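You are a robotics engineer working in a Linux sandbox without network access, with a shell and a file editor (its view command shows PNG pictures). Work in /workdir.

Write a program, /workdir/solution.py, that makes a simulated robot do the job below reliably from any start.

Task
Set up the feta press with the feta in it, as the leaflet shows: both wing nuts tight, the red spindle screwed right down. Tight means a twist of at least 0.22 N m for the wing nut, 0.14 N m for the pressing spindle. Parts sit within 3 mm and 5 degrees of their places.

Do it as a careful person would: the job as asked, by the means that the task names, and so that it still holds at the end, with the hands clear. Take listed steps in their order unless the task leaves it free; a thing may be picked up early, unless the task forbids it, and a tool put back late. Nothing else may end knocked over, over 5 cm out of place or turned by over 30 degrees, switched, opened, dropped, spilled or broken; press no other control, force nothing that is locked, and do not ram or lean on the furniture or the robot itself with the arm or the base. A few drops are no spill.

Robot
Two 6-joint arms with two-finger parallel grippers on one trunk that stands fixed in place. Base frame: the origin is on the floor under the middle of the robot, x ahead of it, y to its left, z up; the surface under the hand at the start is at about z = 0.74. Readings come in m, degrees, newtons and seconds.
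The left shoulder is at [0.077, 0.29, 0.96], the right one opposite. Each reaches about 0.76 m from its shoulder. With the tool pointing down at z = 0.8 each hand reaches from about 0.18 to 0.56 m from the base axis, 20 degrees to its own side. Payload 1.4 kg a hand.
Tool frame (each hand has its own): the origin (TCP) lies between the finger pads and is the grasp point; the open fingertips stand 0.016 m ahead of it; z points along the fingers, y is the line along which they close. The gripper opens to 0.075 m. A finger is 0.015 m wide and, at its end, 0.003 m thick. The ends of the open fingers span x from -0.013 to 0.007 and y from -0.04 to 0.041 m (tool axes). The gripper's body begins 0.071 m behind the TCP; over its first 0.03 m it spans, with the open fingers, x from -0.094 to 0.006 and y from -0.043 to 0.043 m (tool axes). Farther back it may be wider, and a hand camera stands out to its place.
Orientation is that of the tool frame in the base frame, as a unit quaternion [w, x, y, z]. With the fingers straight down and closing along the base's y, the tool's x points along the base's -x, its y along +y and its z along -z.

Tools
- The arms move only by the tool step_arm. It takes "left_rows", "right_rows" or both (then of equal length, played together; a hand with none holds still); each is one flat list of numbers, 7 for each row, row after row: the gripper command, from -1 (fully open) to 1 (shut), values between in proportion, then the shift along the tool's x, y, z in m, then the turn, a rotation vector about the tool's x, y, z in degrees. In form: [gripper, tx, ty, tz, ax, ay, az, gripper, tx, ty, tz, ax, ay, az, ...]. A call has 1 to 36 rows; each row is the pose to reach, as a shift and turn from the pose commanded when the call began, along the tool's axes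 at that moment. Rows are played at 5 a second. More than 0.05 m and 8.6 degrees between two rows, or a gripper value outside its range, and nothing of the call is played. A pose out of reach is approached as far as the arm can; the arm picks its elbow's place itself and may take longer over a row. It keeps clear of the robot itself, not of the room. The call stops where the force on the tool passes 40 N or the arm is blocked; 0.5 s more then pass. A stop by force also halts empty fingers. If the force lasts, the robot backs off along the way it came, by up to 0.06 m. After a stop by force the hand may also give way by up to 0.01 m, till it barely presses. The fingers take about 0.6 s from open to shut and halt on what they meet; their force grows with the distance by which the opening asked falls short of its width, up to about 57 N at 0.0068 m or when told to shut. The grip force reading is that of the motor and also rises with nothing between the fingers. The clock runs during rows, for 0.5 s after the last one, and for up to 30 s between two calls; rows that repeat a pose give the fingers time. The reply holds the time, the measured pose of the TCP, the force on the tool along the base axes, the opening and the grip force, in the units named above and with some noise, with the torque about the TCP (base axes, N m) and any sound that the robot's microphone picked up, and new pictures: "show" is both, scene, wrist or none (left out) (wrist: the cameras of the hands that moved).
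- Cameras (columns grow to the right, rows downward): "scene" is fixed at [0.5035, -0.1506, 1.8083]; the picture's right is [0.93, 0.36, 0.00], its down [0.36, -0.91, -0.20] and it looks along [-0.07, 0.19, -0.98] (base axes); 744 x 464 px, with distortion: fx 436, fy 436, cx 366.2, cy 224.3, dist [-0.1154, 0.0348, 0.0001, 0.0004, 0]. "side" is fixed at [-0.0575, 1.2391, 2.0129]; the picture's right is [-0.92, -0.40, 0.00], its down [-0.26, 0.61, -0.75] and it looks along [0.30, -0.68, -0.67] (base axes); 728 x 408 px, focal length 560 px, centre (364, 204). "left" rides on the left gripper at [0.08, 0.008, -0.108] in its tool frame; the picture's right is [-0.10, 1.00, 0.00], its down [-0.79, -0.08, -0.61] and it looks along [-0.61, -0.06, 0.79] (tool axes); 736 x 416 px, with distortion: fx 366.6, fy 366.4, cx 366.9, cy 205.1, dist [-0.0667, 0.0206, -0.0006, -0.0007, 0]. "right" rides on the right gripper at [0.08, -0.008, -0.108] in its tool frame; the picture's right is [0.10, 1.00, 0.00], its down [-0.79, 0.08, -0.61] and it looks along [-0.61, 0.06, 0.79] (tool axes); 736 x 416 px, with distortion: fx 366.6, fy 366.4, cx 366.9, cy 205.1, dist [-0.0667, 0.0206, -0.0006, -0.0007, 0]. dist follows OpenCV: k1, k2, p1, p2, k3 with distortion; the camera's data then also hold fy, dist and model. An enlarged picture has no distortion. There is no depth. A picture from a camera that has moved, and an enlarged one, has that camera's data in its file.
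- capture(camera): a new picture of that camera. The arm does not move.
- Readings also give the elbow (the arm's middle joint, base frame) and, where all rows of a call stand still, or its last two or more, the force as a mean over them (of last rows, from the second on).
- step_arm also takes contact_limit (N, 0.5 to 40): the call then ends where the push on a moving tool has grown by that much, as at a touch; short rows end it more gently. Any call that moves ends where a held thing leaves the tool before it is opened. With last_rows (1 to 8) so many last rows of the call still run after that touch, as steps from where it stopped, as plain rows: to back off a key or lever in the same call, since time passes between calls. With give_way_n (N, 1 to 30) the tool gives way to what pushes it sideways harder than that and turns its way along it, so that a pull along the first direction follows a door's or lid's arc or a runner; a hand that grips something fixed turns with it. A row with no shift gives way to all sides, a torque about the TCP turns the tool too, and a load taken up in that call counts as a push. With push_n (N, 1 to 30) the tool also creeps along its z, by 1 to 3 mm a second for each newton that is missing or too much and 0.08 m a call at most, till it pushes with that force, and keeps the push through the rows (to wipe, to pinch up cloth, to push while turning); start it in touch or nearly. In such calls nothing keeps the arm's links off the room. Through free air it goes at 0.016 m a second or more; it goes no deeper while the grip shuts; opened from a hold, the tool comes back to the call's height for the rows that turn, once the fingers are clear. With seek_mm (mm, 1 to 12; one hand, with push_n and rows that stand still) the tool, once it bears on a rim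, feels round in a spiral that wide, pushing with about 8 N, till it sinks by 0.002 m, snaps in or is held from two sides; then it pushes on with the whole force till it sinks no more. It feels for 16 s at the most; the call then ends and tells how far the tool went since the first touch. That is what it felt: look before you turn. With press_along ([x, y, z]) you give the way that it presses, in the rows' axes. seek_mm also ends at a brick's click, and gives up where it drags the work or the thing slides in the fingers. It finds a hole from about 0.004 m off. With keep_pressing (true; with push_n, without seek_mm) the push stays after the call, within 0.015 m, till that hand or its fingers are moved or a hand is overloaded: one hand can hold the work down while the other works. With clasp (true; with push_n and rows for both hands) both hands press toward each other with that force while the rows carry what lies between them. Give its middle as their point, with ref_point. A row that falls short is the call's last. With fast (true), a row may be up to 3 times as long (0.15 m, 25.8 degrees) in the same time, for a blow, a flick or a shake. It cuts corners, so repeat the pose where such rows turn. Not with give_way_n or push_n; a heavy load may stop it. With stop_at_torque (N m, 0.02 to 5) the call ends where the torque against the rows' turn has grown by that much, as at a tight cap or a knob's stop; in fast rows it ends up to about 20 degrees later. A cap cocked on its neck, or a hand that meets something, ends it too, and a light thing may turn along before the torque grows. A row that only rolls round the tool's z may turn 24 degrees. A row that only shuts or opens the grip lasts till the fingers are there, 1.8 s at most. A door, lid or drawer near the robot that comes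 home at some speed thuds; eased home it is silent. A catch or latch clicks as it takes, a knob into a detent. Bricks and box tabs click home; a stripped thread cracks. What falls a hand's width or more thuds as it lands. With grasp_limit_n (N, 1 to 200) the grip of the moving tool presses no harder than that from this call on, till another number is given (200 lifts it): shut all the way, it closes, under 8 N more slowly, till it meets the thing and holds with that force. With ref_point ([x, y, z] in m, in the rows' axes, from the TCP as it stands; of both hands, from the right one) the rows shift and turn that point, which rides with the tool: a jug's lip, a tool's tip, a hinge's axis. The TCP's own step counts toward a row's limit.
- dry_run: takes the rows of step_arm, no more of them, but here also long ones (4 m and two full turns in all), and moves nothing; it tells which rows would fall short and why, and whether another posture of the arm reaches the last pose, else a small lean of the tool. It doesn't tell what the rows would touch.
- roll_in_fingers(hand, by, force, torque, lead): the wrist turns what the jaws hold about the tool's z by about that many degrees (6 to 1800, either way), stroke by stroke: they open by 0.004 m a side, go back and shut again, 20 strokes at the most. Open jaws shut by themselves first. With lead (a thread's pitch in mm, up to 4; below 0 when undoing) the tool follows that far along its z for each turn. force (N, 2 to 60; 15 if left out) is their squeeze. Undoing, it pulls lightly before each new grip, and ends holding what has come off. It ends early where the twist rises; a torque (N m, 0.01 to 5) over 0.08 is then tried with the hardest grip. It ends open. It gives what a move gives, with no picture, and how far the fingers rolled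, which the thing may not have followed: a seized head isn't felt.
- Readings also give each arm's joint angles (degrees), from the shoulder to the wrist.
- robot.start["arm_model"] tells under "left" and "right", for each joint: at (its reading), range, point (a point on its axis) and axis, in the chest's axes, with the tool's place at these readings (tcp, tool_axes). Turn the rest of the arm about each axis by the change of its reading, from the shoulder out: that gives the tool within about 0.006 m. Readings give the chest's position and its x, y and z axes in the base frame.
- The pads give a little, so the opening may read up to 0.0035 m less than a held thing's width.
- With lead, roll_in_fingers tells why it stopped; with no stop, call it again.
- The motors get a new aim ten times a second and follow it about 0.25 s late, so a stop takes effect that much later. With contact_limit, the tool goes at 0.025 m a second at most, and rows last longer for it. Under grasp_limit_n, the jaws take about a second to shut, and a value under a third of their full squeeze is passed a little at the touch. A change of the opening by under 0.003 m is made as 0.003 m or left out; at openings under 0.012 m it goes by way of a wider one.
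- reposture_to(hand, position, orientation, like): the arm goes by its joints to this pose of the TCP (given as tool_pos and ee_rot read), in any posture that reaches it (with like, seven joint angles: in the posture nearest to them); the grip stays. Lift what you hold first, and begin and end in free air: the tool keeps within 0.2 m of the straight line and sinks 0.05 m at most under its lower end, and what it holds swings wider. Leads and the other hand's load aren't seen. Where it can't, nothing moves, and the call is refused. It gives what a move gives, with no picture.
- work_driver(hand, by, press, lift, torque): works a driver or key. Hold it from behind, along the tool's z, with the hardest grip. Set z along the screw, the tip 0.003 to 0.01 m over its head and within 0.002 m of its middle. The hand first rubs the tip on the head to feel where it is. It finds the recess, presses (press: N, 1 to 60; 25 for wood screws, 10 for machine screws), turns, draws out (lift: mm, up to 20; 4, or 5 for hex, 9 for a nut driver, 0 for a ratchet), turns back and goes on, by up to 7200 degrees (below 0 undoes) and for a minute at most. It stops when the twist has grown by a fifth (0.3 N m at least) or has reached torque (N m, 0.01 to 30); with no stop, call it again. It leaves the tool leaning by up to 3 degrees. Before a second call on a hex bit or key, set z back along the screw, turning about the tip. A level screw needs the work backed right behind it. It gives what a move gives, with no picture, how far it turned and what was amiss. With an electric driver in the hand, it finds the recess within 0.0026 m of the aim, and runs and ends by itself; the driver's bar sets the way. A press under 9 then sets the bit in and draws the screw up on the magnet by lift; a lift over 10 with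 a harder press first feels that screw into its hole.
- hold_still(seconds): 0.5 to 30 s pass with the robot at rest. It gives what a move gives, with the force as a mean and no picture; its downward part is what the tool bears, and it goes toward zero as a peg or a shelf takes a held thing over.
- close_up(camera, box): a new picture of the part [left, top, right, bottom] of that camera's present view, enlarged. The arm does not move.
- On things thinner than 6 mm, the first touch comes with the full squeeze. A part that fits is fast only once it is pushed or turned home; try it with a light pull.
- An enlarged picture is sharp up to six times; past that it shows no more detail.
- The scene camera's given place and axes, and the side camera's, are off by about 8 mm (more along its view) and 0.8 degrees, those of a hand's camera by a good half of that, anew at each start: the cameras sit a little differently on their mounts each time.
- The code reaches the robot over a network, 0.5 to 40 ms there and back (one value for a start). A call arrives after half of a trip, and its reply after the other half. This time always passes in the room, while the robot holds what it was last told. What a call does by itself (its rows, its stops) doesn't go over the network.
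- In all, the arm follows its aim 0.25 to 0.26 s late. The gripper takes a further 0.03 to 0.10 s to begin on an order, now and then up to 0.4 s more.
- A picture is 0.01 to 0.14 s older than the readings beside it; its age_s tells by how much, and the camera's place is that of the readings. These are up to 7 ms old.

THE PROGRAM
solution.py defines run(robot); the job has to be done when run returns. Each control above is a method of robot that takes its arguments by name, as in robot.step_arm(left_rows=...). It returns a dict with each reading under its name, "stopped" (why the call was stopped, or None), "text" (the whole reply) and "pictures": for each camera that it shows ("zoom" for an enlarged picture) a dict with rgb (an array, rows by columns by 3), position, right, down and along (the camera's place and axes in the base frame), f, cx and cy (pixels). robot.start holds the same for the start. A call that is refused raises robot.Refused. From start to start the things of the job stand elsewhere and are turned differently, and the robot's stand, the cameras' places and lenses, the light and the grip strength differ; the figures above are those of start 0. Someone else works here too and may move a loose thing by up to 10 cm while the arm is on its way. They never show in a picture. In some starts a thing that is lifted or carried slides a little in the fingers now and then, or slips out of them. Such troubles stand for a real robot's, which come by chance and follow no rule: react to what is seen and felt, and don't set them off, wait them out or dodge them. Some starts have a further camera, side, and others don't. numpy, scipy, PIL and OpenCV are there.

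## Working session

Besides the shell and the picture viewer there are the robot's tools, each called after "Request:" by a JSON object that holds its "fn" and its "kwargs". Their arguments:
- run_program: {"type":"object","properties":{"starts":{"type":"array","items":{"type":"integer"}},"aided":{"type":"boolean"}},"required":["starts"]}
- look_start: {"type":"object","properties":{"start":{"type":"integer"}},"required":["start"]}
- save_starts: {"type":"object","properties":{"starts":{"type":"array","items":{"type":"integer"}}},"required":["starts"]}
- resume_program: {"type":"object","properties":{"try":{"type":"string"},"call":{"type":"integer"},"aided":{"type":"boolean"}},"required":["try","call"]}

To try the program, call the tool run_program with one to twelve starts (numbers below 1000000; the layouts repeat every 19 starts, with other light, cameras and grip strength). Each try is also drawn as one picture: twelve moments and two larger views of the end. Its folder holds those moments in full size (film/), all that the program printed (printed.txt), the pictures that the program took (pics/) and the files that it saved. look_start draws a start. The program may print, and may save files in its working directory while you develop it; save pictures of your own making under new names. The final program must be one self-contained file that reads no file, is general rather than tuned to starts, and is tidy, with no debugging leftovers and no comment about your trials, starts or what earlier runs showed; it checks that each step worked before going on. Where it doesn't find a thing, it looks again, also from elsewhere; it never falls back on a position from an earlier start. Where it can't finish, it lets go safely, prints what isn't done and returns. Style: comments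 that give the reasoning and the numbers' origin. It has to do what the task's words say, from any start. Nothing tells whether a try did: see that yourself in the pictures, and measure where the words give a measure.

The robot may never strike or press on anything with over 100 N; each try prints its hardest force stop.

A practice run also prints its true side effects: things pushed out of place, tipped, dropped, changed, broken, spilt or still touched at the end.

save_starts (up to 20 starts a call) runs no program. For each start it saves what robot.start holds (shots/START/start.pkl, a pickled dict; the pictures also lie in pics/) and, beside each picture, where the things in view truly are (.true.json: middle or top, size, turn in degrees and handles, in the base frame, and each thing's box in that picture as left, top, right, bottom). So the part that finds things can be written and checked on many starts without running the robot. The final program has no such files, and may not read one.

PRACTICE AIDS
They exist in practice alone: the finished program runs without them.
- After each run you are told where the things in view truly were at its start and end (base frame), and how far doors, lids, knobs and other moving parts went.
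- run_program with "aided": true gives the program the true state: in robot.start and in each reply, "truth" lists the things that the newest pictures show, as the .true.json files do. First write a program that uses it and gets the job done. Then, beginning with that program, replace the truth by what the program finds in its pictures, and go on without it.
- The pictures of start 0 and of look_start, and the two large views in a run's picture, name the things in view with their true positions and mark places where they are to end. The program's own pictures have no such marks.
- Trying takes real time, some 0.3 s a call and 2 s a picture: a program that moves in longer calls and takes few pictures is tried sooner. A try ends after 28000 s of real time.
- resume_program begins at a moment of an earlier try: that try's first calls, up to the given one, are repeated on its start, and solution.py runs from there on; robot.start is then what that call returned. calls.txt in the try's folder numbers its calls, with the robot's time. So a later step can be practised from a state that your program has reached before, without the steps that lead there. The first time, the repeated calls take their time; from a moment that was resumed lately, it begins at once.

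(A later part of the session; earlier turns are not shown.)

```bash
cd /workdir; L=runs/046_start177/log.txt; grep -E "FORCED|AGAIN|plan_shove|>> shove|TROUBLE" $L | cut -c1-220 | head -14; echo; L=runs/046_start181/log.txt; n=$(grep -n ">> start_thread spindle" $L | head -1 | cut -d: -f1); tail -n +$n $L | grep -E "leg |FORCED|AGAIN|TROUBLE|taken|>> (release|hover)|aim " | sed -E "s/ +/ /g" | cut -c1-200 | head -50; for s in 173 176 178 181; do echo == $s;  grep -E "FORCED|AGAIN|plan_shove|>> shove|TROUBLE" runs/046_start$s/log.txt | sed -E "s/ +/ /g" | cut -c1-170 | head -22; done
```

```text
 264  397.4   FORCED DROP plate at [-19.6 -27.5 184.6]
 264  397.4 TROUBLE the plate was let go
 271  405.5  AGAIN plate est [437.2 114.2 789.1] zaxis [0.18, -0.02, 0.98] true [[396.0, -3.0, 761.0]]
 274  422.8 TROUBLE the plate can't be brought to its place from where it seems to be
 278  438.9  AGAIN plate est [441.  117.7 784. ] zaxis [0.15, 0.0, 0.99] true [[396.0, -3.0, 761.0]]
 281  453.4 TROUBLE the plate can't be brought to its place from where it seems to be
 281  453.4  >> shove plate
 281  453.4   plan_shove None
 285  471.0  AGAIN plate est [438.8 117.7 782.4] zaxis [0.08, -0.0, 1.0] true [[396.0, -3.0, 761.0]]
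 288  487.1 TROUBLE the plate can't be brought to its place from where it seems to be
 292  501.9  AGAIN plate est [439.7 118.2 781.5] zaxis [0.08, -0.0, 1.0] true [[396.0, -3.0, 761.0]]
 295  518.1 TROUBLE the plate can't be brought to its place from where it seems to be
 299  534.9  AGAIN plate est [440.3 117.8 779.9] zaxis [0.06, -0.0, 1.0] true [[396.0, -3.0, 761.0]]
 302  551.6 TROUBLE the plate can't be brought to its place from where it seems to be

 894 1379.3 leg spindle right grasp [ 0. 9. 31.] z [0.0, -1.0, -0.0] y [-1.0, -0.0, -0.0] via [ 459.3 -212.5 773.2] cpu 11.8
 910 1413.7 taken [-0.8 -0.6 -1. 0.7 -0.4 0.5]
 910 1413.7 leg spindle right grasp [-0.2 8.3 31.7] z [-0.01, -1.0, 0.01] y [-1.0, 0.01, 0.01] via [ 459.3 -212.5 773.2] cpu 10.8
 910 1413.7 >> hover right 
 913 1426.7 aim [ 0.5 0.7 28.4 -0.2 -0. 0.3] stray 1.2 infingers [-0.9 -0.5 -0.6 0.7 -0.2 0.4]
 915 1428.9 >> release right 
 919 1430.7 leg spindle right grasp [ 0. 7.8 60.5] z [0.0, -0.87, -0.5] y [1.0, 0.0, 0.0] direct cpu 10.4
 935 1460.6 taken [ 2.3 -0.2 -2.9 0.4 2.5 0. ]
 935 1460.6 leg spindle right grasp [-0. 6.7 60.9] z [0.01, -0.89, -0.46] y [1.0, 0.01, 0.0] via [ 437.5 -161.5 773.3] cpu 11.0
 935 1460.6 >> hover right 
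 937 1473.6 aim [-2.1 -0.7 25.6 -0.4 0.7 0.1] stray 2.4 infingers [ 2.2 -0.2 -2.6 0.7 2.2 0.2]
 940 1476.6 >> release right 
 944 1478.5 leg spindle right grasp [ 0. 7.8 60.5] z [0.0, -0.87, -0.5] y [1.0, 0.0, 0.0] direct cpu 11.0
 958 1500.9 taken [ 1.7 -0. -2.6 0.4 2.8 0.2]
 958 1500.9 leg spindle right grasp [-0. 7.6 60.4] z [0.01, -0.89, -0.46] y [1.0, 0.01, -0.0] via [398.3 -50.7 761.2] cpu 10.7
 958 1500.9 >> hover right 
 960 1514.2 aim [ 0.8 0.1 26.8 -1.4 -0.3 -0.1] stray 0.9 infingers [ 1.8 -0.1 -1.9 0.4 1.9 0.2]
 962 1516.2 >> release right 
 966 1518.1 leg spindle right grasp [ 0. 7.8 60.5] z [0.0, -0.87, -0.5] y [1.0, 0.0, 0.0] direct cpu 11.1
 979 1539.4 taken [ 1.4 -0.4 -2.3 1.1 3.1 0.1]
 979 1539.4 leg spindle right grasp [-0.2 8.4 60.2] z [0.02, -0.89, -0.45] y [1.0, 0.02, 0.01] via [393.3 -36. 761.2] cpu 10.8
 979 1539.4 >> hover right 
 981 1552.0 aim [-1.4 -0.3 24.8 0.2 0.3 0.3] stray 1.5 infingers [ 1.3 -0.4 -2. 1.3 3.5 0.2]
 983 1554.3 >> release right 
 987 1556.4 leg spindle right grasp [ 0. 7.8 60.5] z [0.0, -0.87, -0.5] y [1.0, 0.0, 0.0] direct cpu 10.6
1000 1577.1 taken [ 2.9 -0.4 -3.5 0.2 4. -0.1]
1000 1577.1 leg spindle right grasp [ 0.2 7.6 60.9] z [0.0, -0.9, -0.44] y [1.0, 0.0, 0.0] via [390.4 -34.8 761.2] cpu 10.7
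1000 1577.1 >> hover right 
1002 1589.5 aim [ 2.2 -1.1 26. -0.3 0. -0.3] stray 2.5 infingers [ 2.8 -0.4 -3.4 0.5 4.4 0. ]
1004 1591.8 >> release right 
1008 1593.6 TROUBLE no grip on the spindle would do
1008 1593.6 leg spindle right grasp [ 0. 7.8 60.5] z [0.0, -0.87, -0.5] y [1.0, 0.0, 0.0] direct cpu 11.1
1023 1616.8 taken [ 1.5 -0.4 -1.9 1. 3.4 0. ]
1023 1616.8 leg spindle right grasp [-0.2 9. 60.4] z [0.02, -0.89, -0.45] y [1.0, 0.02, 0.01] via [383.3 -17.4 761.2] cpu 10.7
1023 1616.8 >> hover right 
1025 1629.0 aim [ 2. -1. 25.4 -0.1 -0.1 -0. ] stray 2.3 infingers [ 1.2 -0.4 -1.6 1.2 3.8 0.2]
1028 1632.0 >> release right 
1032 1633.9 leg spindle right grasp [ 0. 6.4 62.4] z [0.0, -0.71, -0.71] y [1.0, 0.0, 0.0] direct cpu 4.0
1047 1648.7 taken [-0.4 0.4 0.3 -0.5 -1.1 0.6]
1047 1648.7 leg spindle right grasp [ 0.4 5.6 62.4] z [-0.01, -0.69, -0.72] y [1.0, 0.0, -0.01] direct cpu 3.7
1047 1648.7 >> hover right 
1050 1661.0 FORCED DROP spindle at [ 1.7 8.6 182.5]
1050 1661.0 TROUBLE the spindle was let go
1111 1806.0 AGAIN spindle est [353.7 73.8 898.5] zaxis [0.06, 0.01, 1.0] true [[151.0, -465.0, 15.0]]
1111 1806.0 TROUBLE the spindle isn't to be found
1165 1927.5 AGAIN spindle est [353.7 73.8 898.5] zaxis [0.06, 0.01, 1.0] true [[151.0, -465.0, 15.0]]
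1165 1927.5 TROUBLE the spindle isn't to be found
1219 2051.8 AGAIN spindle est [353.7 73.8 898.5] zaxis [0.06, 0.01, 1.0] true [[151.0, -465.0, 15.0]]
1219 2051.8 TROUBLE the spindle isn't to be found
1273 2174.9 AGAIN spindle est [353.7 73.8 898.5] zaxis [0.06, 0.01, 1.0] true [[151.0, -465.0, 15.0]]
== 173
 62 124.6 TROUBLE the tray has slipped
 76 133.8 AGAIN tray est [535.8 277.6 760.8] zaxis [-0.0, -0.0, 1.0] true [[522.0, 281.0, 761.0]]
 89 160.0 TROUBLE the tray has slipped
 104 173.8 AGAIN tray est [489.6 321.6 760.8] zaxis [0.0, -0.0, 1.0] true [[477.0, 323.0, 770.0]]
 106 184.2 TROUBLE the tray lies otherwise than planned
 260 373.5 FORCED DROP plate at [-18.2 -59. 121.3]
 260 373.5 TROUBLE the plate was let go
 266 383.1 AGAIN plate est [351.6 65.4 831.5] zaxis [-0.07, 0.01, 1.0] true [[306.0, -26.0, 773.0]]
 269 387.0 TROUBLE the plate isn't where it was
 272 390.9 AGAIN plate est [351.4 65.8 831.6] zaxis [-0.07, 0.01, 1.0] true [[306.0, -26.0, 773.0]]
 274 394.2 TROUBLE the plate isn't where it was
 278 397.1 AGAIN plate est [351.5 66. 831.6] zaxis [-0.08, 0.03, 1.0] true [[306.0, -26.0, 773.0]]
 281 400.2 TROUBLE the plate isn't where it was
 284 402.7 AGAIN plate est [350.4 65. 834. ] zaxis [-0.05, 0.01, 1.0] true [[306.0, -26.0, 773.0]]
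 286 405.5 TROUBLE the plate isn't where it was
 289 407.9 AGAIN plate est [351.6 65.4 832.6] zaxis [-0.05, 0.01, 1.0] true [[306.0, -26.0, 773.0]]
 292 411.6 TROUBLE the plate isn't where it was
 296 415.1 AGAIN plate est [317.2 -29.2 772.3] zaxis [0.03, -0.23, 0.97] true [[306.0, -26.0, 773.0]]
 344 488.2 FORCED DROP tube at [119.4 125.4 161.8]
 344 488.2 TROUBLE the tube was let go
 359 503.3 AGAIN tube est [468.7 142.2 748.9] zaxis [-0.27, 0.96, 0.0] true [[455.0, 147.0, 748.0], [471.0, 434.0, 795.0]]
 803 1253.9 FORCED DROP spindle at [ 39.6 -126. 176.9]
== 176
 103 158.9 FORCED DROP drain at [ -0.5 -0.1 159.2]
 103 158.9 TROUBLE the drain was let go
 109 165.3 AGAIN drain est [363.4 106.6 781.5] zaxis [0.0, 0.01, 1.0] true [[363.0, 106.0, 782.0]]
 368 489.2 TROUBLE the nut has slipped
 382 500.1 AGAIN nut est [ 314.1 -192.8 760.5] zaxis [-0.55, -0.84, 0.0] true [[380.0, -244.0, 763.0], [316.0, -194.0, 760.0]]
 386 514.2 TROUBLE the nut lies otherwise than planned
 415 573.0 TROUBLE the nut can't be brought to its place from where it seems to be
 415 573.0 >> shove nut
 415 573.0 plan_shove ('right', array([ 354.3, -148.7, 773.2]), array([376.6, -94.8, 773.2]), np.float64(0.0))
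 436 612.9 AGAIN nut est [381.9 -92. 760.5] zaxis [-0.28, -0.96, -0.0] true [[380.0, -244.0, 763.0], [384.0, -93.0, 760.0]]
 439 622.9 TROUBLE the nut lies otherwise than planned
 490 697.5 FORCED DROP nut at [ 28.6 14.6 171.3]
 490 697.5 TROUBLE the nut was let go
 496 704.2 AGAIN nut est [404.7 103.8 875.6] zaxis [0.01, 0.0, 1.0] true [[380.0, -244.0, 763.0], [403.0, 103.0, 875.0]]
 807 1233.5 FORCED DROP spindle at [ 19.4 -193.6 234.1]
 807 1233.5 TROUBLE the spindle was let go
 822 1248.5 AGAIN spindle est [441.8 -4.2 757.3] zaxis [-0.57, 0.81, -0.12] true [[442.0, -3.0, 755.0]]
== 178
 217 308.3 FORCED DROP feta at [ 27.8 -124.1 148.9]
 217 308.3 TROUBLE the feta was let go
 228 318.5 AGAIN feta est [402.8 35.6 770.5] zaxis [0.08, 0.17, 0.98] true [[416.0, 33.0, 772.0]]
 404 566.9 TROUBLE the nut lies otherwise than planned
 450 638.8 FORCED DROP nut at [ 22.1 -37.1 155.2]
 450 638.8 TROUBLE the nut was let go
 456 645.0 AGAIN nut est [399. 135.5 798.9] zaxis [0.04, 0.05, 1.0] true [[415.0, 131.0, 793.0], [391.0, -148.0, 763.0]]
 474 674.0 FORCED DROP nut at [ 47.5 -127.4 56.1]
 474 674.0 TROUBLE the nut was let go
 487 690.4 AGAIN nut est [420.5 102.6 748.5] zaxis [-0.12, 0.99, 0.0] true [[437.0, 94.0, 748.0], [391.0, -148.0, 763.0]]
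 490 704.4 TROUBLE the nut can't be brought to its place from where it seems to be
 498 719.1 AGAIN nut est [424.2 99.1 748.5] zaxis [-0.04, 1.0, 0.0] true [[437.0, 94.0, 748.0], [391.0, -148.0, 763.0]]
 505 739.0 TROUBLE the nut lies otherwise than planned
== 181
 68 122.3 TROUBLE the tray has slipped
 86 136.4 AGAIN tray est [550.7 249.2 760.8] zaxis [0.0, -0.0, 1.0] true [[554.0, 247.0, 761.0]]
 230 310.4 FORCED DROP plate at [ 30.3 101.4 193.4]
 230 310.4 TROUBLE the plate was let go
 247 320.6 AGAIN plate est [351.6 -32.6 754.8] zaxis [-0.0, -0.0, 1.0] true [[354.0, -32.0, 755.0]]
 297 403.3 TROUBLE the tube has slipped
 314 413.4 AGAIN tube est [410. 248.1 795. ] zaxis [-0.0, -0.0, 1.0] true [[413.0, 248.0, 795.0], [526.0, 383.0, 795.0]]
 479 635.0 FORCED DROP nut at [ 70.7 54. 156.8]
 479 635.0 TROUBLE the nut was let go
 485 641.2 AGAIN nut est [289.6 0.7 757.5] zaxis [0.01, 0.01, 1.0] true [[421.0, -351.0, 760.0], [295.0, 1.0, 751.0]]
 488 661.4 TROUBLE the nut can't be brought to its place from where it seems to be
 502 682.2 AGAIN nut est [292. 0.8 751.3] zaxis [0.0, 0.0, 1.0] true [[421.0, -351.0, 760.0], [295.0, 1.0, 751.0]]
 505 702.5 TROUBLE the nut can't be brought to its place from where it seems to be
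 505 702.5 >> shove nut
 505 702.5 plan_shove ('left', array([292. , 1.3, 774.6]), array([340.9, -19. , 774.6]), np.float64(8.537736462515939e-07))
 529 743.6 AGAIN nut est [293.6 -3.6 751.3] zaxis [0.0, 0.0, 1.0] true [[421.0, -351.0, 760.0], [295.0, 1.0, 751.0]]
 676 1013.5 TROUBLE the nut lies otherwise than planned
1008 1593.6 TROUBLE no grip on the spindle would do
1050 1661.0 FORCED DROP spindle at [ 1.7 8.6 182.5]
1050 1661.0 TROUBLE the spindle was let go
1111 1806.0 AGAIN spindle est [353.7 73.8 898.5] zaxis [0.06, 0.01, 1.0] true [[151.0, -465.0, 15.0]]
1111 1806.0 TROUBLE the spindle isn't to be found
```

```bash
cd /workdir; cmp solution.py dev/solution_045.py && echo same; ls; wc -l solution.py
```

```text
same
dev
pics
runs
shots
solution.py
start0
2479 solution.py
```

```bash
cd /workdir; ls runs/046_start179/; sed -n '1770,1900p' runs/046_start179/log.txt | cut -c1-220
```

```text
calls.txt
ck_bar.pkl
ck_drain.pkl
ck_feta.pkl
ck_mould.pkl
ck_nut-1.pkl
ck_nut1.pkl
ck_plate.pkl
ck_spindle.pkl
ck_tray.pkl
ck_tube-1.pkl
ck_tube1.pkl
film
film.png
log.txt
moves.pkl
ov
pics
printed.txt
solution.py
 938 1340.2    see bar left f366 True [0.70 0.96 n319] [0.71 0.99 n319] d [-0.5 -0.9 -0.2 -0.   0.  -0.2] sd [0.3 0.3 0.5 0.2 0.2 0.2]
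 938 1340.2    see mould left f366 True [0.82 1.00 n209] d [ 0.  -0.   0.1 -0.  -0.   0.2] sd [0.3 0.2 0.5 0.2 0.2 0.2]
 938 1340.2    see base left f366 True [0.61 1.00 n231] d [ 0.1 -0.3 -0.  -0.1 -0.1 -0.2] sd [0.2 0.2 0.4 0.1 0.1 0.1]
 938 1340.2    see tube left f366 True [0.86 1.00 n56] d [-0.2  0.   0.1  0.   0.  -0. ] sd [0.2 0.2 0.5 0.1 0.2 0.5]
 938 1340.2  EST3 dra[-0.8, 0.2, 27.8, -0.1] mou[0.2, 0.3, 34.3, 0.5] pla[-2.2, 0.7, 74.8, -0.2] 
 938 1340.2  TRU3 tra[0.0, 0.0, 33.0]+0 dra[0.9, -0.4, 42.0]+0 mou[0.0, 0.0, 61.0]+0 fet[1.8, -0.8, 54.0]+0 pla[0.5, -1.3, 89.0]+0 bar[0.0, 0.0, 117.0]+0 
 938 1340.2 CHECKPOINT spindle after call 938
 938 1340.2 >> start_thread spindle 
 938 1340.2  leg spindle right grasp [ 0.   8.7 53.7] z [0.0, -0.97, 0.26] y [1.0, 0.0, 0.0] via [ 391.9 -123.5  773.1] cpu 11.8
 938 1340.2  >> take right spindle  
 938 1340.2     route rows 16 cpu 0.0
 939 1356.3   step l 16  p [  90.3  538.4 1004.5] q [80  6 93 81  0  1] w59.7 g0 F [-0.52, -0.47, -0.5] M [0.02, 0.02, 0.0] 
 939 1356.3     route rows 24 cpu 0.0
 940 1361.6   step r 24  p [ 487.4 -155.5  856.8] q [20 42 74 49 -4 10] w47.5 g0 F [0.0, 0.5, 0.3] M [-0.02, 0.01, 0.04] 
 941 1361.6     see spindle right f366 True [0.74 0.97 n251] [0.74 0.94 n249] d [ 1.2 -0.6 -0.8 -0.1 -0.2 -0.6] sd [0.5 0.3 0.7 0.3 0.3 0.3]
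 942 1361.6     see spindle right f717 True [0.60 0.97 n253] d [ 0.3 -0.2 -0.2 -0.  -0.   0.2] sd [0.4 0.2 0.5 0.3 0.3 0.2]
 943 1362.9   step r 1 {'grasp_limit_n': 200} p [ 486.4 -154.6  857.3] q [20 42 74 49 -4 10] w60.5 g0 F [0.01, 0.2, 0.63] M [0.01, -0.02, 0.02] 
 944 1364.0   step r 3  p [ 491.2 -157.2  807.6] q [19 47 78 41 -4 10] w60.5 g0 F [0.0, -0.3, 1.1] M [-0.01, 0.01, -0.01] 
 944 1364.0     steer miss [ 0.3 -1.   1.6 -0.  -0.1  0.2]
 945 1364.0     see spindle right f366 True [0.68 0.93 n289] [0.68 0.96 n289] d [ 0.2  1.8  0.5 -0.   0.1 -0.1] sd [0.4 0.2 0.5 0.3 0.3 0.3]
 946 1364.0     see spindle right f635 True [0.56 0.99 n290] d [-0.1  0.3  0.1 -0.   0.  -0.3] sd [0.3 0.2 0.4 0.2 0.2 0.2]
 947 1365.4   step r 2  p [ 491.7 -156.9  800.3] q [20 48 78 40 -4 11] w60.5 g0 F [-1.7, -1.2, -0.5] M [-0.02, 0.03, 0.03] 
 948 1366.3   step r 2  p [ 494.1 -153.1  801.3] q [20 48 77 40 -4 11] w60.5 g0 F [-1.8, -0.4, -0.6] M [0.0, -0.02, 0.02] 
 949 1367.2   step r 2  p [ 490.9 -154.8  799.2] q [20 48 78 40 -4 11] w60.5 g0 F [1.4, -0.1, 0.6] M [-0.04, -0.01, 0.01] 
 950 1368.2   step r 2  p [ 492.9 -155.2  801.2] q [20 48 77 41 -5 11] w60.5 g0 F [-0.8, -0.5, -0.4] M [-0.02, 0.02, -0.02] 
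 950 1368.2     steer miss [ 0.3 -0.1  0.  -0.3 -0.1 -0.3]
 951 1369.7   step r 2 {'contact_limit': 5} p [ 496.4 -155.5  784.3] q [19 51 77 39 -4 11] w60.5 g0 F [-1.9, 0.5, -1.2] M [0.01, 0.0, -0.01] 
 952 1370.6   step r 2  p [ 499.7 -154.5  781.1] q [19 51 77 38 -4 11] w60.5 g0 F [0.8, 0.1, 0.6] M [-0.03, 0.02, -0.01] 
 953 1371.6   step r 2  p [ 497.2 -155.7  779.4] q [19 51 77 38 -4 10] w60.5 g0 F [-0.8, -0.2, -0.2] M [0.01, -0.04, 0.02] 
 954 1372.5   step r 2  p [ 498.7 -154.7  781.8] q [19 51 77 38 -4 10] w60.5 g0 F [-0.9, -0.2, -0.7] M [-0.01, -0.03, 0.01] 
 955 1373.4   step r 2  p [ 497.9 -153.3  782.4] q [20 51 77 38 -4 11] w60.5 g0 F [1.6, 1.1, -1.2] M [-0.01, 0.0, -0.01] 
 955 1373.4     steer miss [ 0.2  1.3  0.5  0.1 -0.  -0. ]
 956 1374.8   step r 1 {'grasp_limit_n': 60} p [ 497.1 -153.4  782.3] q [20 51 77 38 -4 11] w46.7 g56 F [0.69, 0.14, 0.2] M [-0.02, -0.03, -0.01] 
 957 1375.8   step r 2  p [ 496.1 -152.6  807.5] q [20 49 75 43 -4 11] w46.7 g56 F [0.9, -0.1, -0.9] M [-0.01, -0.05, 0.02] 
 958 1375.8     see spindle right f366 True [0.67 0.88 n284] [0.64 0.98 n282] d [-0.2  0.3  1.2  0.   0.  -0.2] sd [0.4 0.2 0.6 0.5 0.5 0.3]
 958 1375.8    taken [-0.5  0.3 -0.3  0.  -0.1  0.2]
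 958 1375.8  leg spindle right grasp [-0.2  8.1 53.2] z [0.0, -0.97, 0.26] y [1.0, -0.0, -0.0] via [ 425.8 -102.2  773. ] cpu 11.0
 958 1375.8  >> hover right 
 958 1375.8     route rows 14 cpu 0.0
 959 1390.4   step r 14  p [448.4 -54.5 808.4] q [ 33  49  74  45   6 -33] w46.7 g56 F [-0.28, -0.36, -0.36] M [0.01, 0.01, 0.0] 
 960 1390.4     see tube right f366 True [0.82 0.94 n94] d [-0.8  0.3  0.5  0.1 -0.   0.1] sd [0.4 1.  0.5 0.2 0.2 0.6]
 960 1390.4     see spindle right f366 True [0.64 0.85 n284] [0.60 0.95 n281] d [ 0.3 -0.4  0.1  0.1  0.1  0.4] sd [0.2 0.3 0.5 0.4 0.5 0.3]
 960 1390.4     aim [ 0.  -1.  27.4 -0.3 -0.4 -0.1] stray 1.2 infingers [-0.3 -0.1 -0.5 -0.3 -0.2 -0.2]
 960 1390.4  >> set_down right 
 961 1391.7   step r 2  p [448.8 -54.4 786.2] q [ 33  51  75  42   7 -33] w46.7 g56 F [-2.5, -1.4, 0.0] M [0.01, 0.0, -0.01] 
 961 1391.7     steer miss [ 0.1 -0.6  1.3  0.1  0.1  0. ]
 962 1392.6   step r 2 {'contact_limit': 3} p [449.  -54.2 782. ] q [ 33  52  75  41   7 -33] w46.7 g56 F [0.0, 0.4, -0.3] M [-0.03, 0.01, -0.03] 
 962 1392.6  >> release right 
 963 1393.5   step r 1  p [449.3 -54.  782. ] q [ 33  52  75  41   7 -33] w53.7 g0 F [-1.14, -0.84, 0.32] M [0.0, 0.01, 0.01] 
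 964 1394.5   step r 2  p [445.9 -63.8 817.7] q [ 32  47  76  46   7 -34] w53.7 g0 F [1.1, 0.6, 0.7] M [-0.01, -0.02, 0.01] 
 965 1394.5     see tube right f366 True [0.82 0.92 n85] d [ 0.2  0.5  0.3  0.   0.  -0.1] sd [0.4 1.  0.5 0.2 0.2 0.6]
 965 1394.5     see spindle right f366 True [0.68 0.96 n288] [0.68 0.96 n288] d [ 0.1  0.2 -0.   0.5 -0.3 -0. ] sd [0.3 0.4 0.7 0.5 0.6 0.3]
 966 1394.5     see spindle right f661 True [0.54 0.97 n287] d [-0.1 -0.1  0.3 -0.1  0.  -0.1] sd [0.2 0.3 0.5 0.4 0.4 0.2]
 966 1394.5  leg spindle left grasp [ 0.   7.8 60.5] z [0.0, -0.87, -0.5] y [1.0, 0.0, 0.0] direct cpu 10.9
 966 1394.5  >> take left spindle  
 966 1394.5     route rows 32 cpu 0.0
 967 1412.8   step r 32  p [ 100.5 -567.7  998.7] q [-80   6  94  80   0  -1] w53.7 g0 F [-0.17, 0.26, -0.29] M [-0.02, 0.03, -0.01] 
 967 1412.8     route rows 36 cpu 0.0
 968 1420.6   step l 36  p [459.1 -31.5 850.6] q [-25  63  48  69 -31 -90] w59.7 g0 F [-1.0, 1.0, -0.4] M [0.03, 0.02, 0.03] 
 969 1420.6     see spindle left f366 True [0.78 0.99 n229] [0.79 0.98 n228] d [ 0.7 -1.5  0.1  0.5 -0.2  0.3] sd [0.2 0.2 0.9 0.4 0.5 0.3]
 970 1420.6     see spindle left f881 True [0.65 0.99 n228] d [-0.3  0.2  0.3  0.2  0.   0.1] sd [0.2 0.1 0.8 0.3 0.4 0.2]
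 971 1421.7   step l 1 {'grasp_limit_n': 200} p [459.5 -31.4 850.5] q [-25  63  48  69 -31 -90] w59.7 g0 F [-0.98, 0.98, 0.05] M [0.03, 0.0, -0.04] 
 972 1422.8   step l 3  p [457.6 -38.3 808.1] q [-25  65  53  61 -31 -91] w59.7 g0 F [-0.6, -0.7, 1.1] M [0.0, 0.01, 0.01] 
 973 1423.7   step l 2  p [456.7 -38.1 803. ] q [-26  66  54  60 -31 -91] w59.7 g0 F [1.0, 0.5, 0.2] M [0.0, 0.0, -0.02] 
 973 1423.7     steer miss [-0.5 -0.2 -1.  -0.1  0.   0. ]
 974 1423.7     see spindle left f366 True [0.69 0.98 n212] [0.71 0.97 n209] d [-0.9 -1.1  0.   0.  -0.1  0.1] sd [0.2 0.2 0.6 0.3 0.4 0.3]
 975 1423.7     see spindle left f728 True [0.59 0.99 n216] d [-0.1 -0.  -0.1  0.1 -0.2 -0. ] sd [0.2 0.1 0.5 0.3 0.4 0.2]
 976 1425.0   step l 2  p [454.5 -41.4 799.3] q [-26  66  54  59 -30 -92] w59.7 g0 F [0.0, -0.2, 0.1] M [0.0, 0.04, 0.0] 
 977 1425.9   step l 2  p [454.8 -40.2 796.8] q [-26  66  55  59 -30 -92] w59.7 g0 F [-0.3, 0.4, 0.0] M [0.02, -0.01, 0.03] 
 978 1426.9   step l 2  p [456.3 -40.  797.7] q [-26  65  55  58 -30 -92] w59.7 g0 F [1.7, 0.3, -0.9] M [0.01, -0.02, 0.01] 
 979 1427.8   step l 2  p [457.5 -40.7 802.4] q [-26  65  54  59 -30 -92] w59.7 g0 F [-1.7, 1.0, 0.0] M [0.01, -0.03, 0.01] 
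 979 1427.8     steer miss [ 2.1  0.1  2.7  0.1 -0.2  0.1]
 980 1429.4   step l 2 {'contact_limit': 5} p [451.6 -49.8 783.7] q [-27  67  55  56 -30 -93] w59.7 g0 F [-0.1, 0.3, -0.3] M [0.0, 0.02, -0.04] 
 981 1430.4   step l 2  p [449.1 -48.3 779.8] q [-27  67  56  55 -30 -93] w59.7 g0 F [1.7, -1.3, 0.2] M [0.04, 0.05, -0.02] 
 982 1431.3   step l 2  p [451.2 -49.7 780.6] q [-27  67  56  55 -30 -93] w59.7 g0 F [1.6, -0.2, -0.1] M [0.02, 0.0, -0.02] 
 982 1431.3     steer miss [-0.1 -0.1 -1.6 -0.2 -0.3  0.1]
 983 1432.8   step l 1 {'grasp_limit_n': 60} p [453.3 -50.8 782.9] q [-27  67  55  55 -30 -94] w46.7 g57 F [-1.42, 0.55, 0.04] M [0.01, -0.01, 0.01] 
 984 1433.7   step l 2  p [451.4 -49.9 804.7] q [-27  65  55  59 -30 -93] w46.7 g56 F [-0.2, -0.1, -1.2] M [0.03, -0.01, 0.03] 
 985 1433.7     see spindle left f366 True [0.62 0.96 n244] [0.65 0.93 n194] d [-0.4 -0.4  2.2 -2.2  0.7 -0.4] sd [0.2 0.2 0.7 0.6 0.8 0.3]
 986 1433.7     see spindle left f642 True [0.48 0.98 n233] d [ 0.1 -0.   0.1 -0.1  0.6 -0. ] sd [0.2 0.1 0.5 0.4 0.6 0.2]
 986 1433.7    taken [ 1.   0.1 -1.3 -0.4  2.6  0.3]
 986 1433.7  leg spindle left grasp [ 0.4  8.9 60.3] z [-0.01, -0.89, -0.46] y [1.0, -0.0, -0.01] via [420.4 -45.  773. ] cpu 10.6
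 986 1433.7  >> hover left 
 986 1433.7     route rows 5 cpu 0.0
 987 1446.1   step l 5  p [446.5   8.7 806. ] q [-21  58  68  56 -29 -87] w46.7 g56 F [1.84, -0.26, -1.12] M [0.02, -0.01, 0.02] 
 988 1446.1     see spindle left f366 True [0.62 0.96 n236] [0.67 0.97 n194] d [-0.   0.  -0.2 -0.1 -0.1 -0.1] sd [0.2 0.2 0.5 0.4 0.6 0.3]
 989 1446.1     see spindle left f642 True [0.49 0.98 n232] d [ 0.  -0.  -0.   0.1  0.4  0. ] sd [0.2 0.1 0.4 0.4 0.5 0.2]
 989 1446.1     aim [ 0.9 -1.2 24.5 -0.4  0.7  0.3] stray 1.5 infingers [ 0.9  0.1 -1.2 -0.7  2.8  0.2]
 989 1446.1  >> set_down left 
 990 1447.4   step l 2  p [446.3  10.3 790.5] q [-21  59  70  52 -29 -87] w46.7 g56 F [-1.8, 0.2, -0.1] M [-0.05, 0.0, 0.0] 
 991 1448.3   step l 2  p [445.5   9.4 785.7] q [-21  59  70  52 -29 -87] w46.7 g56 F [-1.1, -0.7, 0.3] M [-0.02, -0.01, -0.01] 
 991 1448.3     steer miss [-0.3 -0.3 -0.6 -0.1 -0.  -0.1]
 992 1449.2   step l 2 {'contact_limit': 3} p [445.6   8.3 783.5] q [-22  60  69  52 -29 -87] w46.7 g56 F [0.2, 0.2, -0.3] M [0.02, 0.03, -0.02] 
 992 1449.2  >> release left 
 993 1450.2   step l 1  p [446.    8.3 783.6] q [-21  60  69  52 -29 -86] w53.7 g0 F [-1.63, 0.6, 0.28] M [0.0, 0.0, 0.03] 
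 994 1451.1   step l 2  p [451.2  24.4 815.8] q [-19  57  67  58 -29 -84] w53.7 g0 F [0.6, 0.1, -0.9] M [0.02, -0.01, -0.02] 
 995 1451.1     see spindle left f366 True [0.73 0.97 n211] [0.73 0.97 n203] d [0.2 0.3 0.3 1.  0.5 0.1] sd [0.2 0.2 0.7 0.7 0.8 0.3]
 996 1451.1     see spindle left f759 True [0.60 0.98 n211] d [-0.1  0.2 -0.2  0.9 -0.4 -0. ] sd [0.2 0.2 0.5 0.5 0.6 0.2]
 996 1451.1  leg spindle left grasp [ 0.   6.4 62.4] z [0.0, -0.71, -0.71] y [1.0, 0.0, 0.0] direct cpu 4.5
 996 1451.1  >> take left spindle  
 996 1451.1     route rows 6 cpu 0.0
 997 1457.6   step l 6  p [461.2  33.9 847.4] q [-14  63  56  71 -43 -76] w53.7 g0 F [-2.28, 0.44, 0.29] M [0.03, 0.01, 0.01] 
 998 1457.6     see green board left f366 True [0.80 0.99 n79] d [-1.7 -1.6 -0.1 -0.   0.2 -0. ] sd [0.3 0.2 0.2 0.2 0.2 0.1]
 998 1457.6     see spindle left f366 True [0.73 1.00 n269] [0.73 1.00 n269] d [ 0.   1.  -0.2 -0.8  0.3 -0. ] sd [0.2 0.3 0.7 0.4 0.5 0.3]
 999 1457.6     see spindle left f913 True [0.58 0.99 n269] d [-0.1 -0.   0.4 -0.3  0.2 -0.1] sd [0.2 0.2 0.6 0.3 0.4 0.2]
1000 1458.8   step l 1 {'grasp_limit_n': 200} p [462.2  35.3 847.7] q [-14  63  56  71 -43 -76] w53.7 g0 F [-2.01, 0.04, 0.23] M [0.04, -0.01, -0.04] 
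1001 1459.9   step l 3  p [451.6  27.  799.1] q [-15  68  59  63 -45 -76] w53.7 g0 F [1.7, -0.3, 0.7] M [0.0, -0.02, -0.03] 
1002 1460.8   step l 2  p [455.2  28.6 796.6] q [-15  69  58  64 -45 -76] w53.7 g0 F [1.9, -0.5, -0.8] M [0.0, -0.04, 0.01] 
1002 1460.8     steer miss [ 0.   0.7 -1.7 -0.2  0.2 -0.1]
1003 1460.8     see spindle left f366 True [0.72 0.99 n262] [0.72 0.99 n262] d [ 0.6 -0.3 -0.  -0.   0.   0.2] sd [0.2 0.3 0.6 0.3 0.4 0.3]
1004 1460.8     see spindle left f754 True [0.54 0.98 n262] d [-0.1  0.1  0.4 -0.1  0.  -0.1] sd [0.2 0.2 0.5 0.3 0.3 0.2]
1005 1462.1   step l 2  p [453.6  24.9 795.8] q [-16  69  58  64 -45 -77] w53.7 g0 F [1.6, 0.5, 0.3] M [0.01, 0.02, -0.01] 
1005 1462.1     steer miss [-0.3  0.2  1.  -0.1  0.3 -0.1]
1006 1463.7   step l 2 {'contact_limit': 5} p [447.4  12.7 781.1] q [-17  69  62  58 -45 -80] w53.7 g0 F [2.4, -0.7, -0.2] M [-0.04, 0.04, -0.02] 
1007 1464.6   step l 2  p [448.3  12.2 781. ] q [-17  69  61  58 -45 -79] w53.7 g0 F [-0.9, 0.5, -0.3] M [0.0, 0.01, -0.01] 
1007 1464.6     steer miss [ 0.6  0.1  0.5  0.1 -0.4  0.1]
1008 1466.1   step l 1 {'grasp_limit_n': 60} p [449.   11.1 781.8] q [-17  69  61  57 -46 -80] w46.7 g56 F [0.69, 0.33, 0.75] M [0.04, -0.01, 0.0] 
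1009 1467.0   step l 2  p [450.2   9.9 804.4] q [-17  67  60  61 -46 -79] w46.7 g57 F [0.2, 0.3, -1.8] M [0.03, -0.03, 0.01] 
1010 1467.0     see spindle left f366 True [0.69 0.99 n250] [0.70 0.99 n249] d [-0.9 -1.6 -0.1 -0.3 -0.2 -0.2] sd [0.2 0.2 0.7 0.5 0.7 0.3]
1011 1467.0     see spindle left f704 True [0.53 1.00 n251] d [ 0.  -0.2 -0.9  0.3 -0.2  0.1] sd [0.2 0.2 0.5 0.3 0.5 0.2]
1011 1467.0    taken [-0.6  0.   2.9  0.2 -0.3  0.3]
1011 1467.0  leg spindle left grasp [ 0.   8.4 64. ] z [0.0, -0.7, -0.71] y [1.0, 0.01, -0.0] direct cpu 3.9
1011 1467.0  >> hover left 
1011 1467.0     route rows 23 cpu 0.1
1012 1476.7   step l 23  p [312.  216.1 958.2] q [-33  -3 116  66  42 -89] w46.7 g55 F [0.8, 0.5, -0.7] M [-0.03, 0.01, -0.02] 
1013 1476.7     see bar left f366 True [0.60 1.00 n271] [0.61 1.00 n250] d [ 1.2  0.2 -0.1 -0.  -0.   0.3] sd [0.7 0.4 0.5 0.3 0.2 0.2]
1013 1476.7     see mould left f366 True [0.79 1.00 n60] d [-0.5 -0.9  0.3 -0.1  0.  -0.2] sd [0.6 0.5 0.4 0.2 0.2 0.2]
1013 1476.7     see spindle left f366 True [0.65 0.97 n249] [0.65 0.95 n251] d [-0.3  0.1  0.   0.   0.3 -0.4] sd [0.4 0.4 0.2 0.3 0.3 0.6]
1014 1476.7     see spindle left f706 True [0.54 0.98 n250] d [ 0.1  0.  -0.   0.1 -0.1 -0.3] sd [0.3 0.4 0.1 0.2 0.2 0.5]
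1015 1476.7     see bar scene f1440 True [0.72 0.92 n266] d [-0.3 -0.7  0.   0.  -0.  -0. ] sd [0.2 0.2 0.5 0.2 0.1 0.1]
1015 1476.7     see spindle scene f1440 True [0.70 1.00 n91] d [-1.  -1.2  0.7  0.   0.1 -0.1] sd [0.3 0.3 0.6 0.3 0.3 0.4]
```

```bash
cd /workdir; grep -n -i -E "truth|start [0-9]|trial|debug|open\(|pickle|np\.load|imread|imwrite|\.save\(|earlier run|TODO|XXX" solution.py | head -20; echo ---; grep -n "^import\|^from" solution.py; echo ---; grep -n "print(" solution.py | head -30; echo ---; grep -n "^def \|^class \|    def " solution.py | sed -n '1,220p'
```

```text
511:    """The few best-scoring nudges within the covariance: random trials that close in on their best."""
520:    trials = rng.normal(size=(2500, 6)) * 1.4 * np.minimum(pixels / stride, 1)
522:        score = sight.rate(trials @ root.T, stride) - 0.004 * np.sum(trials ** 2, 1)
525:            best.append(trials[score.argmax()])
526:            score[np.linalg.norm((trials - best[-1]) * pixels, axis=1) < 2 * stride] = -9
530:        trials = np.repeat(best, 200, 0) + rng.normal(size=(1600, 6)) * np.minimum(0.5 * stride / pixels, 0.7)
533:        trials = best[:, None] + rng.normal(size=(keep, 200, 6)) * np.minimum(sigma / pixels, 0.6)
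534:        score = sight.rate(trials.reshape(-1, 6) @ root.T, 2).reshape(keep, -1) - 0.004 * np.sum(trials ** 2, 2)
535:        best = trials[np.arange(keep), score.argmax(1)]
955:    trials = []
968:                trials += [(score, nudge(T, d)) for score, d in zip(sight.rate(nudges, stride), nudges)]
969:    trials.sort(key=lambda trial: -trial[0])
971:    for score, T in trials[:3000]:
972:        if len(chosen) == 10 or score < 0.6 * trials[0][0]:
---
11:import contextlib
12:import functools
13:import itertools
15:import cv2
16:import numpy as np
17:from scipy.spatial import ConvexHull
18:from scipy.spatial.transform import Rotation
---
2431:                print(f"A hitch: {error}.")
2455:            print(f"The {kind} is {'screwed down' if kind in THREADS else 'in its place'}.")
2472:        print("The press is set up.")
2474:        print(f"Stopped, since {trouble}. Not done: {', '.join(kind for kind, _ in job.undone)}.")
2479:            print(f"The hands may not be clear, since {trouble}.")
---
29:def rot(axis, degrees):
33:def pose(p=(0, 0, 0), R=None):
41:def inv(T):
45:def apply(T, points):
49:def unit(v):
53:def rotvec(R):
57:def nudge(T, d):
62:def gap(A, B):
67:def shifted(T, by):
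71:def yaw_of(T):
75:def angle_between(a, b):
79:def wrap(degrees, period=360.0):
83:def skew(v):
93:def ring(r, z, at=(0, 0), n=24):
98:def rect(hx, hy, z, r=0.0, at=(0, 0)):
106:def block(x, y, z):
110:def cylinder(r, z0, z1, at=(0, 0), top=None, n=24):
114:def soft_block(hx, hy, z0, z1, r):
122:def both_ways(points):
126:class Shape:
130:    def __init__(self, pieces, marks=(), step=3.0):
147:    def _sample_edges(self, hulls, marks):
150:        def add(a, b, n1, n2, piece, carry):
183:    def _sample_faces(self, hulls, step):
199:    def depth(self, points):
203:    def hides(self, eye, points, margin):
232:def base_shape():
240:def tray_shape():
248:def drain_shape():
255:def mould_shape():
260:def nut_shape():
265:def spindle_shape():
295:def finger_pieces(side, width=0.0, bulk=0.0):
302:def jaws_shape(width):
316:def gripper(T, width):
335:class Picture:
336:    def __init__(self, shot):
346:    def fine(self):
350:    def hsv(self):
355:    def slopes(self):
368:    def project(self, points):
376:    def shows(self, points, border=4):
380:    def coloured(self, colour):
390:    def tint(self, colour, stride=1):
398:    def edges(self, stride):
407:class Sight:
410:    def __init__(self, picture, C, shape, T, blockers=()):
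434:    def place(self, T):
447:    def rate(self, nudges, stride, most=120):
459:        def index(v):
474:    def peaks(self, reach):
479:        def read(image, offsets, aside=0.0):
493:    def tinted(self):
502:def match(offsets, weights, sigma):
510:def search(sight, cov, keep=3):
539:class Fit:
542:    def __init__(self, picture, C, shape, T, cov, blockers=()):
586:def forward(hand, q):
598:def joints(hand, T, elbow=CRANK):
618:def leeway(q):
623:def leant(hand, tools, degrees):
630:def attainable(hand, T, solve):
638:def weight_torques(T, points, axes):
645:def about(p):
652:def turned(R):
656:def spread(mm, degrees):
664:class Thing:
667:    def __init__(self, world, kind, local, cov, parent=None):
672:    def T(self):
675:    def slopes(self, n):
681:    def correct(self, d):
685:class Arm:
692:    def __init__(self, world, hand, reply):
702:    def note(self, reply):
719:    def bent(self, q):
725:    def true(self, q):
728:    def aim(self, T):
737:    def aims(self, tools):
742:    def correct(self, d):
746:    def slopes(self, n):
754:class World:
757:    def __init__(self, start):
764:    def grow(self, cov, member):
771:    def all(self, *kinds):
774:    def group(self, thing):
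778:    def is_twin(self, thing, T):
783:    def loosen(self, thing, cov):
788:    def reset(self, thing, T, cov, parent=None):
794:    def attach(self, thing, parent, cov):
806:    def relative(self, thing, other):
811:    def doubt(self, thing, other=None):
815:    def learn(self, J, info, pull):
824:    def accept(self, thing, camera, fit):
828:    def tie(self, thing, other, T, cov):
833:    def blockers(self, thing, camera):
840:    def ground(self, points):
847:    def settle(self, kind, T):
882:def levelled(T, kind):
889:def convincing(kind, fit, extra=0.0, colour=2.0):
895:def fluke(fit):
901:def mosaic(shots):
919:def find_edge(picture, C, before):
930:def scan(world, picture, camera, kind, area, rests=None, tops=None, doubt=0):
990:def probes_of(shape, spacing):
1010:class Relief:
1013:    def __init__(self, world, without=()):
1022:    def add(self, shape, T):
1038:    def cells(self, points):
1042:    def tops(self, points):
1046:    def lack(self, points, level):
1050:    def gripper_lack(self, tools, widths, level=PROBE_LEVEL):
1060:def around(step=15):
1092:def opened(width, by):
1097:def clears(tool, opening, cloud, margin):
1104:def grasps_of(kind):
1117:def moved(tools, up=0.0, back=0.0):
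1124:def slant(frames, way=Z):
1129:def strain(arm, tools, rise):
1137:def way_in(relief, tools, openings):
1142:def take_costs(arm, relief, tools, widths, costs):
1153:def put_costs(arm, relief, tools, widths, costs, seat, spare=MARGINS[0]):
1163:class Seat:
1169:    def __init__(self, on, local, entry=0.0, fall=0.0, within=np.inf, suits=None, ends=None):
1174:    def T(self):
1178:    def clear(self):
1183:def free_seats(world, relief, thing, near, count):
1209:def next_leg(world, thing, seats, known=()):
1220:    def taking(T, among):
1225:    def putting(seat, among):
1229:    def detour(place):
1259:class Trouble(Exception):
1263:class Lost(Trouble):
1266:    def __init__(self, thing, why="isn't where it was"):
1271:class Stuck(Lost):
1275:class Blocked(Trouble):
1290:def rows_apart(A, B):
1295:class Rig:
1296:    def __init__(self, robot):
1301:    def call(self, control, **arguments):
1311:    def play(self, arm, readings, **options):
1335:    def move(self, arm, T, **options):
1339:    def back_off(self, arm):
1343:    def steer(self, arm, T, within=MM):
1352:    def feel(self, arm, T, limit):
1362:    def jaws(self, arm, width, **options):
1366:    def route(self, arm, goal):
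1370:        def climb(q, level):
1408:    def fly(self, arm, goal):
1416:    def park(self, arm):
1421:    def travel(self, arm, T):
1427:    def measure(self, thing, picture, camera, *slacks, mover=None, within=None):
1452:    def snap(self, arm):
1455:    def enlarged(self, picture, camera, points, most=4):
1464:    def share(self, thing, picture, camera):
1468:    def get_bearings(self, arm, picture, skip=None):
1476:    def witnesses(self, picture, camera, skip=None):
1485:    def check_press(self, picture, camera, skip=None):
1497:    def lookout(self, arm, T):
1509:    def viewpoint(self, arm, point, distance, roll=0):
1529:def square_about(point, half):
1533:class Surveyor(Rig):
1534:    def calibrate(self, arm):
1549:    def overview(self):
1567:    def discover(self, thing, picture, camera, area=None, rests=None, on=None):
1589:    def look_for(self, thing, point):
1599:    def search(self, thing, near):
1605:    def take_stock(self, skip=None):
1618:    def fixture(self, kind, part):
1623:    def survey(self):
1629:        def find(kind, area=None, where=picture):
1668:def in_fingers(arm, thing, mm, degrees):
1674:def downward(arm, newtons):
1679:def misfit(thing, seat):
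1686:def stray(thing, T):
1691:def sits(thing, seat):
1698:def on_thread(thing):
1715:class Hands(Surveyor):
1716:    def look_at(self, arm, thing, *slacks, picture=None):
1726:    def inspect(self, thing):
1733:    def approach(self, arm, thing, grasp, width):
1735:        def tool(back):
1738:        def room(by):
1741:        def look():
1764:    def grip(self, arm, thing, width, force):
1771:    def take(self, arm, thing, grasp, width, lift=LIFT):
1788:    def check_hold(self, arm, picture=None):
1795:    def let_go(self, arm, width):
1801:    def lower(self, arm, by, limit):
1805:    def seek(self, arm):
1809:    def hover(self, arm, seat):
1811:        def tool(up):
1824:    def check_aim(self, arm, seat):
1835:    def line_up(self, arm, seat, up, aside=0 * Z):
1844:    def drop_height(self, arm, seat, spare=0.0):
1849:    def set_down(self, arm, seat):
1855:    def stir(self, thing):
1861:    def sink(self, arm, seat, height):
1866:        def left():
1869:        def on_rim():
1872:        def square():
1890:    def insert(self, arm, seat):
1911:    def release(self, arm, seat):
1930:    def fetch(self, thing, seats):
1952:    def shed(self, arm):
1980:def flat(T):
1985:def stretch(place, heading):
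1990:def trail(T, side, pulls):
2001:def best_pull(world, relief, side):
2007:    def crowding(places, headings):
2026:def plan_drag(world):
2048:def plan_shove(world, thing):
2080:class Hauler(Hands):
2081:    def shove(self, thing):
2096:    def drag(self):
2119:    def look_over_press(self, arm, roll=0, skip=None):
2125:    def bring_within_reach(self):
2136:class Thread:
2142:    def __init__(self, pitch, mouth, taper, home, pinch, width, first, period, torque, most_lean):
2158:def screwed(centre, degrees, sink=0.0):
2163:def arcs(arm, centre, tools, margin=4):
```

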